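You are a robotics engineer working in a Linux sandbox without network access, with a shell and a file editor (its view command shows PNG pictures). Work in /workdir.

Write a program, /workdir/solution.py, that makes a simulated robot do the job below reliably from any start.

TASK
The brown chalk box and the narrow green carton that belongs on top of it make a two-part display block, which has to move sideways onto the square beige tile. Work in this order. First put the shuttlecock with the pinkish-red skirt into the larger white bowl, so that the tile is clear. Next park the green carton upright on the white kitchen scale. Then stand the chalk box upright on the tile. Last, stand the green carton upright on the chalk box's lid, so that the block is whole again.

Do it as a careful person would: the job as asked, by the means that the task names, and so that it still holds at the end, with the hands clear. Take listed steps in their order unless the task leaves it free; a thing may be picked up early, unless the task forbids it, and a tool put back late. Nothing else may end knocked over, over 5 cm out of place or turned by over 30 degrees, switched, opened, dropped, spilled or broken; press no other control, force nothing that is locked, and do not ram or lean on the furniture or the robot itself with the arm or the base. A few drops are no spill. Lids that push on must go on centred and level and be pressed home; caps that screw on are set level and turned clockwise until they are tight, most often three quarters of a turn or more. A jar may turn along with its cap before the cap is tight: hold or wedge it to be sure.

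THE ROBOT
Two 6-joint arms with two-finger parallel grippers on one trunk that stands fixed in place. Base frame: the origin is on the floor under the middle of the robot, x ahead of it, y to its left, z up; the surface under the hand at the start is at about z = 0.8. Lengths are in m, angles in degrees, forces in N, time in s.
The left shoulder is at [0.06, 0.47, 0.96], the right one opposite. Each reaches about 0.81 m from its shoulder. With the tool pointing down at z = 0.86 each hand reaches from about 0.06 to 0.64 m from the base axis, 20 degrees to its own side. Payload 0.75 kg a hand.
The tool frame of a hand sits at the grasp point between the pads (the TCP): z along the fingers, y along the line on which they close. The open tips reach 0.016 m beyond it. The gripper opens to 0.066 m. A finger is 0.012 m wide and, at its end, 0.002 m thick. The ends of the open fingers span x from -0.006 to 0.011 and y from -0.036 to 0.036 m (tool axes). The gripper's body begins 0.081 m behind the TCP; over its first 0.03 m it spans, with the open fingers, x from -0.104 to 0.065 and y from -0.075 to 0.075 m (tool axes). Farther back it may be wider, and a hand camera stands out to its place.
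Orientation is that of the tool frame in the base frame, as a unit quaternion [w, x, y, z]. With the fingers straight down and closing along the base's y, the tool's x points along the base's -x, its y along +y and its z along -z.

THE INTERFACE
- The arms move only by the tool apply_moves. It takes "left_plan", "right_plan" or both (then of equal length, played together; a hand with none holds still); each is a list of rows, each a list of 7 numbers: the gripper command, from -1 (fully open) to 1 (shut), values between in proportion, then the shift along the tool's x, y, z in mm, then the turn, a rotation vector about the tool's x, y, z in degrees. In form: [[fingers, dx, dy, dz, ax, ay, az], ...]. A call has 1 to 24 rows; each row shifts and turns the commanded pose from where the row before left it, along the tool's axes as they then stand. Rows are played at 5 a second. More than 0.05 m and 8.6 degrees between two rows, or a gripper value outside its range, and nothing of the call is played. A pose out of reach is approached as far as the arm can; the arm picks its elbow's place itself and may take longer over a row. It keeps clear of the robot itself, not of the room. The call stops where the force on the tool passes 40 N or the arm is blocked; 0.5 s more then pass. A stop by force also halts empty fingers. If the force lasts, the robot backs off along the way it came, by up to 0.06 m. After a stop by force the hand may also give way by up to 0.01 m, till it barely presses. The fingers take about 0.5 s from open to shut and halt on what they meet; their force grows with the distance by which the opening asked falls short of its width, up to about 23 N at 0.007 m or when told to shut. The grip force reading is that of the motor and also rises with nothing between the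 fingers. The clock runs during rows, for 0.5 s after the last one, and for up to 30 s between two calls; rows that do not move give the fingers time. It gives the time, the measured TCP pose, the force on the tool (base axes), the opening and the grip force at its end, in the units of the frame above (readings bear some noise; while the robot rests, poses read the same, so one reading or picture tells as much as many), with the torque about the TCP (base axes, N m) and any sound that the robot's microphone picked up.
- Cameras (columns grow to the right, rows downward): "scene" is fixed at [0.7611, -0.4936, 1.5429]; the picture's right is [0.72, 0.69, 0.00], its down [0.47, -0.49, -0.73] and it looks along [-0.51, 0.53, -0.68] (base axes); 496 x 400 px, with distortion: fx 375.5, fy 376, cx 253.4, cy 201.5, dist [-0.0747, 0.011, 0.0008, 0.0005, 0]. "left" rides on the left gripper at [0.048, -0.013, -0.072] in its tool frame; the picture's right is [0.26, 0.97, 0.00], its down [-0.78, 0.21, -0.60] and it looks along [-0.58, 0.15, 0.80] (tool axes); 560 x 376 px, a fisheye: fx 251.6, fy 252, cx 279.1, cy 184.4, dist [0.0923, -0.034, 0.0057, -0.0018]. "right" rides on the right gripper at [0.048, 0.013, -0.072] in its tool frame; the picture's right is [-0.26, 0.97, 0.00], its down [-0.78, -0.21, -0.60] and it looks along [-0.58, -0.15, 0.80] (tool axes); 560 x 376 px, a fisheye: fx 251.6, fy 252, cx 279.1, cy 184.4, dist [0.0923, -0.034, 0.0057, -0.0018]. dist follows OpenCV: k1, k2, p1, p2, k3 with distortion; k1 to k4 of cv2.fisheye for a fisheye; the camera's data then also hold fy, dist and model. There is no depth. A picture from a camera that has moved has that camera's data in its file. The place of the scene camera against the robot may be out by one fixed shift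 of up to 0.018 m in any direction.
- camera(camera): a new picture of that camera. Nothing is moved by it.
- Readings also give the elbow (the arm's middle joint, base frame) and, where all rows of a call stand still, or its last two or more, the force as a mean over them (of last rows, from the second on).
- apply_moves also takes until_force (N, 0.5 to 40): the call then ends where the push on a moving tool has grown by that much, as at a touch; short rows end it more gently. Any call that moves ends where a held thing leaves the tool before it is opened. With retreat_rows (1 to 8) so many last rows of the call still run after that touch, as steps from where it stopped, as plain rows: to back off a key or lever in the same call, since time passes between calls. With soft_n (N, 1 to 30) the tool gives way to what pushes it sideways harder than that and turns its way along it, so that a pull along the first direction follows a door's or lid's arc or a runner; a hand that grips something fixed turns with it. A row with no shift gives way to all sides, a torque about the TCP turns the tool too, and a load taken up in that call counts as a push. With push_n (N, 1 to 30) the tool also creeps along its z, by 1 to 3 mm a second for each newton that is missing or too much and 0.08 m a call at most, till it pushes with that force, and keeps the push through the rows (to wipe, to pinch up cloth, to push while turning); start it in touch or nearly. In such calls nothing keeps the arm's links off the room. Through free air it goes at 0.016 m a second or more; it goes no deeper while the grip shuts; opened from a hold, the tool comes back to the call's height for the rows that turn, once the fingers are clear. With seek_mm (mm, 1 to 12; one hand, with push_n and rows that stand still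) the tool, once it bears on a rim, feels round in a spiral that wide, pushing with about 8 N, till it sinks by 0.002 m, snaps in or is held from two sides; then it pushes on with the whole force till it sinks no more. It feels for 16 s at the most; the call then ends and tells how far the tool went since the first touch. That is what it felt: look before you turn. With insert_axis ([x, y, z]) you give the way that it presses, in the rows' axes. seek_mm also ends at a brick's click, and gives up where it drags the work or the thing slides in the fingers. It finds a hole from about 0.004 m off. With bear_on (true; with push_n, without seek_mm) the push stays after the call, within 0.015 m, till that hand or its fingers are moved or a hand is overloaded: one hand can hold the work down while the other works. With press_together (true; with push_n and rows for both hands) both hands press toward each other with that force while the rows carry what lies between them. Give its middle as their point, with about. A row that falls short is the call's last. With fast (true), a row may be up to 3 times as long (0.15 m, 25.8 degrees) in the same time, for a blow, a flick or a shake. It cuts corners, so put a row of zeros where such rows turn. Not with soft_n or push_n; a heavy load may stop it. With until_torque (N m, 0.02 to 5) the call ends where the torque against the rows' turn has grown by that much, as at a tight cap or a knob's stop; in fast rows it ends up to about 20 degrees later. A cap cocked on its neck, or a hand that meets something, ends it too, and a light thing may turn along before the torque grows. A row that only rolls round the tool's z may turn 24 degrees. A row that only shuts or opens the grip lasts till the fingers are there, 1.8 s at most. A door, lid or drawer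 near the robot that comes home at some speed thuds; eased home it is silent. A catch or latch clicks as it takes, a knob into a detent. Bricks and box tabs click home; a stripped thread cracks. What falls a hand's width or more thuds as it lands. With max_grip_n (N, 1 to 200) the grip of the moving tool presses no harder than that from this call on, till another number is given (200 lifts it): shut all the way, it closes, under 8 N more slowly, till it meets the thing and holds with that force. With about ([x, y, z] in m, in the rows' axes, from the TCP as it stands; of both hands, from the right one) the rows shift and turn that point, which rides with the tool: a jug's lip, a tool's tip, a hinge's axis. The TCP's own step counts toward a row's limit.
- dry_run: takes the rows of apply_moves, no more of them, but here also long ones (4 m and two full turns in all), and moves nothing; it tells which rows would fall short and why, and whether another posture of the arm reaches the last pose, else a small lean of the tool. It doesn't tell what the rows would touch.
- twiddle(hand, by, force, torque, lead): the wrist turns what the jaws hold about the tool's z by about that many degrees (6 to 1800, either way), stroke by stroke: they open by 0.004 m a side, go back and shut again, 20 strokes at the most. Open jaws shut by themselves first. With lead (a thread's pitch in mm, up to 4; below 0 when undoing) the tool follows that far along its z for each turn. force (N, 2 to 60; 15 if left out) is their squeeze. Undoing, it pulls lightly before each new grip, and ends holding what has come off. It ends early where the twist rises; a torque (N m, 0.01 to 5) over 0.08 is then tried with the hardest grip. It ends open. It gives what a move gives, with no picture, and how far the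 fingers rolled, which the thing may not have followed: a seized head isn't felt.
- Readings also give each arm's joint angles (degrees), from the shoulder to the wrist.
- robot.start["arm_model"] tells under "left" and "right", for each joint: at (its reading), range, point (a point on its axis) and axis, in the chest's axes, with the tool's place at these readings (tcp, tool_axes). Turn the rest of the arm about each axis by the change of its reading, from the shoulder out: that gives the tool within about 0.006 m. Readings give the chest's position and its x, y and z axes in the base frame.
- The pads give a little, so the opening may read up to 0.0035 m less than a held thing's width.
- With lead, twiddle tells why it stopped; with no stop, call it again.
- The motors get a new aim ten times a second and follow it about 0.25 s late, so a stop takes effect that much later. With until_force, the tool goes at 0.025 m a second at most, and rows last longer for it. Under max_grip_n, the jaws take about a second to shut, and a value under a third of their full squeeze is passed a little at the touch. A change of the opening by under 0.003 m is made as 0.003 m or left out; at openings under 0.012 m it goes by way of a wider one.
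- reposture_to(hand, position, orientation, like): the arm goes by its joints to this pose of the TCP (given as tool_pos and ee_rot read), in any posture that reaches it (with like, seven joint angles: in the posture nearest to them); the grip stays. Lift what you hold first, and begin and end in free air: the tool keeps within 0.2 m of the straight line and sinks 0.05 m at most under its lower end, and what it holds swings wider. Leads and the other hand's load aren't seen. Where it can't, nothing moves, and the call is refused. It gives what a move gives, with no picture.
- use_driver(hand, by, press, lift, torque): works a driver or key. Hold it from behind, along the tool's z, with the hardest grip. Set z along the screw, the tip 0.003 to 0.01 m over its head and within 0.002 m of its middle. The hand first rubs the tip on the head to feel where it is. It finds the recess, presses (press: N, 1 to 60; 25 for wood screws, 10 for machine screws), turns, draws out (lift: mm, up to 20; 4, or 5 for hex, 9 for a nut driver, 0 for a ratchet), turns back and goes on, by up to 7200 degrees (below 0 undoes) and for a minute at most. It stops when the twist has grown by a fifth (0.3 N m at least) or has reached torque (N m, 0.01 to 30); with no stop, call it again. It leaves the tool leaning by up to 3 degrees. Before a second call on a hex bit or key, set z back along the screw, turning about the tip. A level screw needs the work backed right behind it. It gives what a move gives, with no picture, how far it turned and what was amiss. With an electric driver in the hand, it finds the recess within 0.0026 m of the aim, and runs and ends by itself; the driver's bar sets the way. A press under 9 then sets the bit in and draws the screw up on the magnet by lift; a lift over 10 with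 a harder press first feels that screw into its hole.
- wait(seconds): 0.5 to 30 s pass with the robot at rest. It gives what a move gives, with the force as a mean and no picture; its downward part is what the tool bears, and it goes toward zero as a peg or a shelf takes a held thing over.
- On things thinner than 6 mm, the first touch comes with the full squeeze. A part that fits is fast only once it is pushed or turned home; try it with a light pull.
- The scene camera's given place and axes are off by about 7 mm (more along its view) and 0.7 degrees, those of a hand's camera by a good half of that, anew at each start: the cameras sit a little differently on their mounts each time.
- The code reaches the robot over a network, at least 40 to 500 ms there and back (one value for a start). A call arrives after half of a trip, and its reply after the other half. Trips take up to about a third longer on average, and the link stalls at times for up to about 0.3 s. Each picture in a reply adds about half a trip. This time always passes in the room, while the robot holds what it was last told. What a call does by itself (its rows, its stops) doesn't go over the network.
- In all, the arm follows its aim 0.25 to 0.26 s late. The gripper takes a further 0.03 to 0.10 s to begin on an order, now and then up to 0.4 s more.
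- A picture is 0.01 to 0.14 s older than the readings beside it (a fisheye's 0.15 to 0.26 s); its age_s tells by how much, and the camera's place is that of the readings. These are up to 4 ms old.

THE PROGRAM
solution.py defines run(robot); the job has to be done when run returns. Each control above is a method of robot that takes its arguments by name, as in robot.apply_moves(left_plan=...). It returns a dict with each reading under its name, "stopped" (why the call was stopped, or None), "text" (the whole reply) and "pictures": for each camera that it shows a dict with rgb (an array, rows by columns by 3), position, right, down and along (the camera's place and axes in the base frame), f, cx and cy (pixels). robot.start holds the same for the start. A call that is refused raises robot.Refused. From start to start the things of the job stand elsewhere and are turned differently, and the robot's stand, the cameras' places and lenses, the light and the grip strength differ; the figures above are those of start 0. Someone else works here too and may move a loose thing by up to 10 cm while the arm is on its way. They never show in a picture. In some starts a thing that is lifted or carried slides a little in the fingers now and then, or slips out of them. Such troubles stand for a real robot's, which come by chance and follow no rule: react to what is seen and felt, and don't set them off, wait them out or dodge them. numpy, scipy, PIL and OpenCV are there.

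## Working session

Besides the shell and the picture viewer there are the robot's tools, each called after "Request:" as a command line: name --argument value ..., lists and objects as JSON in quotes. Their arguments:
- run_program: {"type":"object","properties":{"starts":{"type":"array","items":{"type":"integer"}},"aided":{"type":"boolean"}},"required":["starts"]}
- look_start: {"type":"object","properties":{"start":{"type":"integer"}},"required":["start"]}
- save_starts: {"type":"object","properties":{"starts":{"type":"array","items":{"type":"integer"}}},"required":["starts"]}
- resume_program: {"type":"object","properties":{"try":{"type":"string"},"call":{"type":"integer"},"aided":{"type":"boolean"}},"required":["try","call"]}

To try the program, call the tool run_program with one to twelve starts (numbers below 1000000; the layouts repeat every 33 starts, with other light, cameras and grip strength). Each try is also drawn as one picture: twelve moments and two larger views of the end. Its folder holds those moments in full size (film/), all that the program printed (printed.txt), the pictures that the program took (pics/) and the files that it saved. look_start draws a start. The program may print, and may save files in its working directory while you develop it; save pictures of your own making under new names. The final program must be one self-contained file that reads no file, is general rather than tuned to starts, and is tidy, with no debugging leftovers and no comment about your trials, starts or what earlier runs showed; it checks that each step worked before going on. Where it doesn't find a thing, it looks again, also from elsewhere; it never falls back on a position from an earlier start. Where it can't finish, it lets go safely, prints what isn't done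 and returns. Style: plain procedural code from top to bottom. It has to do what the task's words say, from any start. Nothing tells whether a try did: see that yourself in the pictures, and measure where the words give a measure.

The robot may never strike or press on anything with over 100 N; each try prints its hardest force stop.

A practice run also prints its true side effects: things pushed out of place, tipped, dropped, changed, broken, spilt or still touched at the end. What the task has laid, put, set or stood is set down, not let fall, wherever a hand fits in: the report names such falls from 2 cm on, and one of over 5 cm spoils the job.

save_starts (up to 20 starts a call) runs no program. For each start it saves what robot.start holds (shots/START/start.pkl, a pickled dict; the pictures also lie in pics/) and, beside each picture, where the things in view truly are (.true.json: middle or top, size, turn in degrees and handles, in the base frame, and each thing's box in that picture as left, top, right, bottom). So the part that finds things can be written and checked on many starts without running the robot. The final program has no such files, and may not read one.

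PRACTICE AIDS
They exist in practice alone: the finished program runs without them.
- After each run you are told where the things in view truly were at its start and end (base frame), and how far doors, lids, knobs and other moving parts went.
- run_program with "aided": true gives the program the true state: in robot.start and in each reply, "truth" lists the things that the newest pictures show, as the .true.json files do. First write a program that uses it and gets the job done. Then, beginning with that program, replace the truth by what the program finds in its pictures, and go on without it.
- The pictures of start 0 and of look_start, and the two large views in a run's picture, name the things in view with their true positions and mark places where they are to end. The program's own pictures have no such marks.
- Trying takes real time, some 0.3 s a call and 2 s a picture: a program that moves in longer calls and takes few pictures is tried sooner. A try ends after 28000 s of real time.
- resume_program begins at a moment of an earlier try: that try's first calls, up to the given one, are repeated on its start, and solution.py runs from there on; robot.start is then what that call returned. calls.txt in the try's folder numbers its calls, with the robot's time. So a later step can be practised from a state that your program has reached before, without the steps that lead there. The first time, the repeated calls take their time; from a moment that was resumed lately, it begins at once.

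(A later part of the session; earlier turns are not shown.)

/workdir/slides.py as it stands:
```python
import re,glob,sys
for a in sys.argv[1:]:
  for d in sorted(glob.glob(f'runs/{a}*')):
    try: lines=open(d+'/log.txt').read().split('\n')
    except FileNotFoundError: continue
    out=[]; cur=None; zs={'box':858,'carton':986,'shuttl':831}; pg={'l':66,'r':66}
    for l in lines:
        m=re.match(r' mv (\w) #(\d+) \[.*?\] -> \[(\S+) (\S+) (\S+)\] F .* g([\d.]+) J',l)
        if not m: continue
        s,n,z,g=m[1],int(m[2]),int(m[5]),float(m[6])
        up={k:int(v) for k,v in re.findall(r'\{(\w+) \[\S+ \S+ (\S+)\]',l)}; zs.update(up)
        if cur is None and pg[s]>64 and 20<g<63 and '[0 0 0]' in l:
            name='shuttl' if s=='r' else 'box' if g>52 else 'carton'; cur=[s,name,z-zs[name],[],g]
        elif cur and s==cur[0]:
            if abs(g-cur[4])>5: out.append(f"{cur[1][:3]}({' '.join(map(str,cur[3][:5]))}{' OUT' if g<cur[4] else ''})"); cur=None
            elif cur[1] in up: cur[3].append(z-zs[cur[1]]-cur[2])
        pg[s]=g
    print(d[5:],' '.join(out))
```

Request:
run_program --starts '[2,45,46,47,48,49]' --aided true

```text
start 2: the program ran to its end; ended at 206 s after 162 calls; force stops 0; side effects: none; picture: runs/014_start2/film.png
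truly, at the start (base frame, m): pink shuttlecock middle [0.311, -0.012, 0.831], turned -84.0 degrees; mixing bowl middle [0.379, -0.172, 0.834], turned 154.0 degrees; gel carton middle [0.473, 0.232, 0.986], turned -20.0 degrees; kitchen scale pan top [0.368, 0.4, 0.818], turned -90.0 degrees; chalk box middle [0.473, 0.232, 0.858], turned -20.0 degrees; swatch tile middle [0.35, 0.02, 0.806], turned -90.0 degrees; chalk box lid middle [0.473, 0.232, 0.918], turned to -0.0 degrees (shut 0.0, open 170.0); gel carton lid middle [0.473, 0.232, 1.055], turned to -0.0 degrees (shut 0.0, open 170.0); lid middle [0.305, -0.52, 0.848], turned -90.0 degrees; aloe gel jar middle [0.305, -0.52, 0.825], turned -90.0 degrees; water mist bottle trigger middle [0.48, -0.719, 0.98], turned to -0.0 degrees (shut 0.0, open 20.0); kitchen scale tare button middle [0.264, 0.345, 0.819], slid to -0.0 (shut 0.0, open 0.002); kitchen scale middle [0.35, 0.4, 0.809], turned -90.0 degrees; makeup brush middle [0.32, -0.68, 0.816], turned -70.0 degrees; water mist bottle middle [0.48, -0.75, 0.912], turned -90.0 degrees
truly, at the end (base frame, m): pink shuttlecock middle [0.382, -0.17, 0.838], turned -107.0 degrees; mixing bowl middle [0.379, -0.172, 0.834], turned 154.0 degrees; gel carton middle [0.354, 0.013, 0.998], turned -58.0 degrees; kitchen scale pan top [0.368, 0.4, 0.818], turned -90.0 degrees; chalk box middle [0.353, 0.013, 0.87], turned -57.0 degrees; swatch tile middle [0.35, 0.02, 0.806], turned -90.0 degrees; chalk box lid middle [0.352, 0.013, 0.93], turned to -0.0 degrees (shut 0.0, open 170.0); gel carton lid middle [0.353, 0.013, 1.067], turned to -0.0 degrees (shut 0.0, open 170.0); kitchen scale tare button middle [0.264, 0.345, 0.819], slid to -0.0 (shut 0.0, open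 0.002); lid middle [0.305, -0.52, 0.848], turned -90.0 degrees; blue shuttlecock middle [0.655, -0.318, 0.821], turned 25.0 degrees; aloe gel jar middle [0.305, -0.52, 0.825], turned -90.0 degrees; kitchen scale middle [0.35, 0.4, 0.809], turned -90.0 degrees
truly, parts that move: chalk box lid turns from 0 (shut) to 170 (open) degrees: -0 at the start, -0 to -0 on the way, -0 at the end; gel carton lid turns from 0 (shut) to 170 (open) degrees: -0 at the start, -0 to -0 on the way, -0 at the end; water mist bottle trigger turns from 0 (shut) to 20 (open) degrees: -0 at the start, -0 to -0 on the way, -0 at the end; kitchen scale tare button slides from 0 (shut) to 2 (open) mm: -0 at the start, -0 to -0 on the way, -0 at the end
#162 Done.

start 45: the program ran to its end; ended at 216 s after 162 calls; force stops 0; side effects: none; picture: runs/014_start45/film.png
truly, at the start (base frame, m): pink shuttlecock middle [0.361, -0.062, 0.831], turned -84.0 degrees; mixing bowl middle [0.446, -0.275, 0.834], turned 19.0 degrees; gel carton middle [0.497, 0.162, 0.986], turned -120.0 degrees; kitchen scale pan top [0.418, 0.35, 0.818], turned -90.0 degrees; chalk box middle [0.497, 0.162, 0.858], turned -120.0 degrees; swatch tile middle [0.4, -0.03, 0.806], turned -90.0 degrees; chalk box lid middle [0.497, 0.162, 0.918], turned to -0.0 degrees (shut 0.0, open 170.0); gel carton lid middle [0.497, 0.162, 1.055], turned to -0.0 degrees (shut 0.0, open 170.0); kitchen scale tare button middle [0.314, 0.295, 0.819], slid to -0.0 (shut 0.0, open 0.002); kitchen scale middle [0.4, 0.35, 0.809], turned -90.0 degrees
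truly, at the end (base frame, m): pink shuttlecock middle [0.45, -0.272, 0.838], turned -122.0 degrees; mixing bowl middle [0.446, -0.275, 0.834], turned 19.0 degrees; gel carton middle [0.399, -0.026, 0.998], turned -157.0 degrees; kitchen scale pan top [0.418, 0.35, 0.818], turned -90.0 degrees; chalk box middle [0.399, -0.025, 0.87], turned -63.0 degrees; swatch tile middle [0.4, -0.03, 0.806], turned -90.0 degrees; chalk box lid middle [0.399, -0.025, 0.93], turned to -0.0 degrees (shut 0.0, open 170.0); gel carton lid middle [0.399, -0.025, 1.067], turned to -0.0 degrees (shut 0.0, open 170.0); kitchen scale tare button middle [0.314, 0.295, 0.819], slid to -0.0 (shut 0.0, open 0.002); kitchen scale middle [0.4, 0.35, 0.809], turned -90.0 degrees; blue shuttlecock middle [0.705, -0.368, 0.821], turned 25.0 degrees; lid middle [0.355, -0.57, 0.848], turned -90.0 degrees; aloe gel jar middle [0.355, -0.57, 0.825], turned -90.0 degrees
truly, parts that move: chalk box lid turns from 0 (shut) to 170 (open) degrees: -0 at the start, -0 to -0 on the way, -0 at the end; gel carton lid turns from 0 (shut) to 170 (open) degrees: -0 at the start, -0 to -0 on the way, -0 at the end; kitchen scale tare button slides from 0 (shut) to 2 (open) mm: -0 at the start, -0 to -0 on the way, -0 at the end
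#162 Done.

start 46: the program ran to its end; ended at 219 s after 158 calls; force stops 0; side effects: none; picture: runs/014_start46/film.png
truly, at the start (base frame, m): pink shuttlecock middle [0.311, -0.062, 0.831], turned -84.0 degrees; mixing bowl middle [0.442, -0.239, 0.834], turned 43.0 degrees; gel carton middle [0.394, 0.158, 0.986], turned 92.0 degrees; kitchen scale pan top [0.368, 0.35, 0.818], turned -90.0 degrees; chalk box middle [0.394, 0.158, 0.858], turned 92.0 degrees; swatch tile middle [0.35, -0.03, 0.806], turned -90.0 degrees; chalk box lid middle [0.395, 0.158, 0.918], turned to -0.0 degrees (shut 0.0, open 170.0); gel carton lid middle [0.395, 0.158, 1.055], turned to -0.0 degrees (shut 0.0, open 170.0); kitchen scale tare button middle [0.264, 0.295, 0.819], slid to -0.0 (shut 0.0, open 0.002); kitchen scale middle [0.35, 0.35, 0.809], turned -90.0 degrees
truly, at the end (base frame, m): pink shuttlecock middle [0.446, -0.237, 0.838], turned -116.0 degrees; mixing bowl middle [0.442, -0.239, 0.834], turned 43.0 degrees; gel carton middle [0.351, -0.045, 0.998], turned 113.0 degrees; kitchen scale pan top [0.368, 0.35, 0.818], turned -90.0 degrees; chalk box middle [0.351, -0.04, 0.87], turned 118.0 degrees; swatch tile middle [0.35, -0.03, 0.806], turned -90.0 degrees; chalk box lid middle [0.351, -0.04, 0.93], turned to -0.0 degrees (shut 0.0, open 170.0); gel carton lid middle [0.351, -0.045, 1.067], turned to -0.0 degrees (shut 0.0, open 170.0); kitchen scale tare button middle [0.264, 0.295, 0.819], slid to -0.0 (shut 0.0, open 0.002); kitchen scale middle [0.35, 0.35, 0.809], turned -90.0 degrees; lid middle [0.305, -0.57, 0.848], turned -90.0 degrees; blue shuttlecock middle [0.654, -0.368, 0.821], turned 25.0 degrees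; aloe gel jar middle [0.305, -0.57, 0.825], turned -90.0 degrees
truly, parts that move: chalk box lid turns from 0 (shut) to 170 (open) degrees: -0 at the start, -0 to -0 on the way, -0 at the end; gel carton lid turns from 0 (shut) to 170 (open) degrees: -0 at the start, -0 to -0 on the way, -0 at the end; kitchen scale tare button slides from 0 (shut) to 2 (open) mm: -0 at the start, -0 to -0 on the way, -0 at the end
#158 Done.

start 47: the program ran to its end; ended at 240 s after 175 calls; force stops 0; side effects: none; picture: runs/014_start47/film.png
truly, at the start (base frame, m): pink shuttlecock middle [0.311, -0.012, 0.831], turned -84.0 degrees; mixing bowl middle [0.478, -0.194, 0.834], turned -40.0 degrees; gel carton middle [0.368, 0.235, 0.986], turned 41.0 degrees; kitchen scale pan top [0.368, 0.4, 0.818], turned -90.0 degrees; chalk box middle [0.368, 0.235, 0.858], turned 41.0 degrees; swatch tile middle [0.35, 0.02, 0.806], turned -90.0 degrees; chalk box lid middle [0.368, 0.235, 0.918], turned to -0.0 degrees (shut 0.0, open 170.0); gel carton lid middle [0.368, 0.235, 1.055], turned to -0.0 degrees (shut 0.0, open 170.0); lid middle [0.305, -0.52, 0.848], turned -90.0 degrees; aloe gel jar middle [0.305, -0.52, 0.825], turned -90.0 degrees; water mist bottle trigger middle [0.48, -0.719, 0.98], turned to -0.0 degrees (shut 0.0, open 20.0); kitchen scale tare button middle [0.264, 0.345, 0.819], slid to -0.0 (shut 0.0, open 0.002); kitchen scale middle [0.35, 0.4, 0.809], turned -90.0 degrees; makeup brush middle [0.32, -0.68, 0.816], turned -70.0 degrees; water mist bottle middle [0.48, -0.75, 0.912], turned -90.0 degrees
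truly, at the end (base frame, m): pink shuttlecock middle [0.481, -0.195, 0.838], turned -119.0 degrees; mixing bowl middle [0.478, -0.194, 0.834], turned -40.0 degrees; gel carton middle [0.356, 0.014, 0.998], turned 35.0 degrees; kitchen scale pan top [0.368, 0.4, 0.818], turned -90.0 degrees; chalk box middle [0.354, 0.014, 0.87], turned -56.0 degrees; swatch tile middle [0.35, 0.02, 0.806], turned -90.0 degrees; chalk box lid middle [0.354, 0.014, 0.93], turned to -0.0 degrees (shut 0.0, open 170.0); gel carton lid middle [0.356, 0.013, 1.067], turned to -0.0 degrees (shut 0.0, open 170.0); kitchen scale tare button middle [0.264, 0.345, 0.819], slid to -0.0 (shut 0.0, open 0.002); lid middle [0.305, -0.52, 0.848], turned -90.0 degrees; aloe gel jar middle [0.305, -0.52, 0.825], turned -90.0 degrees; kitchen scale middle [0.35, 0.4, 0.809], turned -90.0 degrees; blue shuttlecock middle [0.655, -0.318, 0.821], turned 25.0 degrees
truly, parts that move: chalk box lid turns from 0 (shut) to 170 (open) degrees: -0 at the start, -0 to -0 on the way, -0 at the end; gel carton lid turns from 0 (shut) to 170 (open) degrees: -0 at the start, -0 to -0 on the way, -0 at the end; water mist bottle trigger turns from 0 (shut) to 20 (open) degrees: -0 at the start, -0 to -0 on the way, -0 at the end; kitchen scale tare button slides from 0 (shut) to 2 (open) mm: -0 at the start, -0 to -0 on the way, -0 at the end
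#131 stand carton on box: stopped in row 5 (left hand): the held thing left the tool; the commanded pose is now the
#175 Done.

start 48: the program ran to its end; ended at 236 s after 155 calls; force stops 0; side effects: none; picture: runs/014_start48/film.png
truly, at the start (base frame, m): pink shuttlecock middle [0.311, -0.112, 0.831], turned -84.0 degrees; mixing bowl middle [0.331, -0.343, 0.834], turned -171.0 degrees; gel carton middle [0.374, 0.059, 0.986], turned 152.0 degrees; kitchen scale pan top [0.368, 0.3, 0.818], turned -90.0 degrees; chalk box middle [0.374, 0.059, 0.858], turned 152.0 degrees; swatch tile middle [0.35, -0.08, 0.806], turned -90.0 degrees; chalk box lid middle [0.374, 0.059, 0.918], turned to -0.0 degrees (shut 0.0, open 170.0); gel carton lid middle [0.374, 0.059, 1.055], turned to -0.0 degrees (shut 0.0, open 170.0); kitchen scale tare button middle [0.264, 0.245, 0.819], slid to -0.0 (shut 0.0, open 0.002); kitchen scale middle [0.35, 0.3, 0.809], turned -90.0 degrees
truly, at the end (base frame, m): pink shuttlecock middle [0.33, -0.343, 0.838], turned -119.0 degrees; mixing bowl middle [0.331, -0.343, 0.834], turned -171.0 degrees; gel carton middle [0.358, -0.085, 0.998], turned 116.0 degrees; kitchen scale pan top [0.368, 0.3, 0.818], turned -90.0 degrees; chalk box middle [0.353, -0.085, 0.87], turned 116.0 degrees; swatch tile middle [0.35, -0.08, 0.806], turned -90.0 degrees; chalk box lid middle [0.353, -0.084, 0.93], turned to -0.0 degrees (shut 0.0, open 170.0); gel carton lid middle [0.358, -0.084, 1.067], turned to -0.0 degrees (shut 0.0, open 170.0); kitchen scale tare button middle [0.264, 0.245, 0.819], slid to -0.0 (shut 0.0, open 0.002); kitchen scale middle [0.35, 0.3, 0.809], turned -90.0 degrees; blue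 shuttlecock middle [0.654, -0.418, 0.821], turned 25.0 degrees
truly, parts that move: chalk box lid turns from 0 (shut) to 170 (open) degrees: -0 at the start, -0 to -0 on the way, -0 at the end; gel carton lid turns from 0 (shut) to 170 (open) degrees: -0 at the start, -0 to -0 on the way, -0 at the end; kitchen scale tare button slides from 0 (shut) to 2 (open) mm: -0 at the start, -0 to -0 on the way, -0 at the end
#155 Done.

start 49: the program ran to its end; ended at 243 s after 160 calls; force stops 0; side effects: none; picture: runs/014_start49/film.png
truly, at the start (base frame, m): pink shuttlecock middle [0.261, -0.062, 0.831], turned -84.0 degrees; mixing bowl middle [0.336, -0.266, 0.834], turned 66.0 degrees; gel carton middle [0.316, 0.103, 0.986], turned -8.0 degrees; kitchen scale pan top [0.318, 0.35, 0.818], turned -90.0 degrees; chalk box middle [0.316, 0.103, 0.858], turned -8.0 degrees; swatch tile middle [0.3, -0.03, 0.806], turned -90.0 degrees; chalk box lid middle [0.316, 0.103, 0.918], turned to -0.0 degrees (shut 0.0, open 170.0); gel carton lid middle [0.316, 0.102, 1.055], turned to -0.0 degrees (shut 0.0, open 170.0); kitchen scale tare button middle [0.214, 0.295, 0.819], slid to -0.0 (shut 0.0, open 0.002); kitchen scale middle [0.3, 0.35, 0.809], turned -90.0 degrees
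truly, at the end (base frame, m): pink shuttlecock middle [0.341, -0.266, 0.838], turned -112.0 degrees; mixing bowl middle [0.336, -0.266, 0.834], turned 66.0 degrees; gel carton middle [0.303, -0.029, 0.998], turned 23.0 degrees; kitchen scale pan top [0.318, 0.35, 0.818], turned -90.0 degrees; chalk box middle [0.3, -0.031, 0.87], turned -67.0 degrees; swatch tile middle [0.3, -0.03, 0.806], turned -90.0 degrees; chalk box lid middle [0.3, -0.032, 0.93], turned to -0.0 degrees (shut 0.0, open 170.0); gel carton lid middle [0.303, -0.03, 1.067], turned to -0.0 degrees (shut 0.0, open 170.0); kitchen scale tare button middle [0.214, 0.295, 0.819], slid to -0.0 (shut 0.0, open 0.002); kitchen scale middle [0.3, 0.35, 0.809], turned -90.0 degrees; lid middle [0.255, -0.57, 0.848], turned -90.0 degrees; aloe gel jar middle [0.255, -0.57, 0.825], turned -90.0 degrees; blue shuttlecock middle [0.605, -0.368, 0.821], turned 25.0 degrees
truly, parts that move: chalk box lid turns from 0 (shut) to 170 (open) degrees: -0 at the start, -0 to -0 on the way, -0 at the end; gel carton lid turns from 0 (shut) to 170 (open) degrees: -0 at the start, -0 to -0 on the way, -0 at the end; kitchen scale tare button slides from 0 (shut) to 2 (open) mm: -0 at the start, -0 to -0 on the way, -0 at the end; gel carton tuck flap turns from 0 (shut) to 80 (open) degrees: 0.1 at the start, 0.1 to 1.1 on the way, 1.1 at the end
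#160 Done.
```

```bash
cd /workdir && python3 slides.py 014; grep -n "#12[4-9]\|#13[0-9]\|#14[0-3]\|!!" runs/014_start47/log.txt | cut -c1-200
```

```text
014_start2 shu(-1 -2 -1 -1 -4) car(-1 0 -1 -3 -4) box(0 -1 0 -1 -1) car(0 0 2 2 2)
014_start45 shu(-1 -1 0 0 0) car(0 1 12 12 9) box(0 0 0 -15 -16) car(0 0 -2 -15 -15)
014_start46 shu(0 0 0 0 -1) car(0 -1 -1 -1 -1) box(0 0 1 1 1) car(2 2 4 6 6)
014_start47 shu(-1 0 0 -1 -1) car(0 0 -1 -1 -1) box(-1 -1 -1 -2 -2) car(22 22 OUT) car(5 6 6 6 6)
014_start48 shu(-1 0 -1 1 1) car(-1 -1 -8 -8 -6) box(-1 0 0 -2 -2) car(1 0 0 8 9)
014_start49 shu(-2 -1 -1 -1 0) car(0 0 0 -1 0) box(-1 -1 -1 0 2) car(0 1 1 -5 -4)
129: mv l #124 [9 -12 -14] -> [373 399 972] F [1 3 6] g66.0 J [126 26 55 -69] N0 
130: mv l #125 [-1 -2 -8] -> [372 397 965] F [1 2 7] g66.0 J [128 26 53 -69] N0 
131: mv l #126 [0 0 -7] -> [372 395 957] F [2 2 7] g66.0 J [129 27 51 -70] N0 
132: mv l #127 [0 2 -59] -> [372 394 899] F [2 1 8] g66.0 J [135 33 40 -79] N0 
133: mv l #128 [0 0 0] -> [372 395 898] F [-2 -2 3] g44.2 J [135 33 40 -79] N14 
134: mv l #129 [0 0 52] -> [367 395 936] F [0 0 -10] g44.2 J [130 28 50 -71] N14  {carton [366 397 904] 36/0}
135: mv l #130 [0 0 14] -> [368 395 950] F [-1 -2 -11] g44.2 J [129 26 53 -70] N13  {carton [367 397 918] 35/0}
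137: mv l #131 [0 0 135] -> [370 397 1020] F [6 1 5] g10.4 J [119 23 66 -63] N0  {carton [372 391 886] 41/0}
138:!! stand carton on box: stopped in row 5 (left hand): the held thing left the tool; the commanded pose is now the measured one
139: mv l #132 [0 0 0] -> [369 397 1020] F [-2 -1 -2] g0.0 J [119 23 66 -63] N12 
140: mv l #133 [0 0 0] -> [369 397 1020] F [4 1 2] g65.6 J [119 23 66 -63] N0 
141: mv l #134 [0 0 92] -> [370 397 1106] F [-1 -1 -9] g65.6 J [102 21 82 -56] N0 
142: mv r #135 [-42 7 -3] -> [310 -201 1067] F [12 7 6] g66.0 J [108 21 63 -47] N0 
144: mv l #137 [-130 -297 64] -> [237 100 1173] F [-4 15 -15] g65.6 J [61 -12 102 41] N0 
146: mv l #139 [23 320 -23] -> [264 420 1154] F [9 -3 8] g65.6 J [104 3 96 -14] N0 
148: mv l #141 [39 43 -129] -> [299 462 1027] F [0 0 7] g65.6 J [130 23 71 -67] N0 
150: mv l #143 [45 -40 -24] -> [341 422 999] F [-10 1 -4] g65.6 J [129 23 61 -62] N0 
185:!! Done.
```

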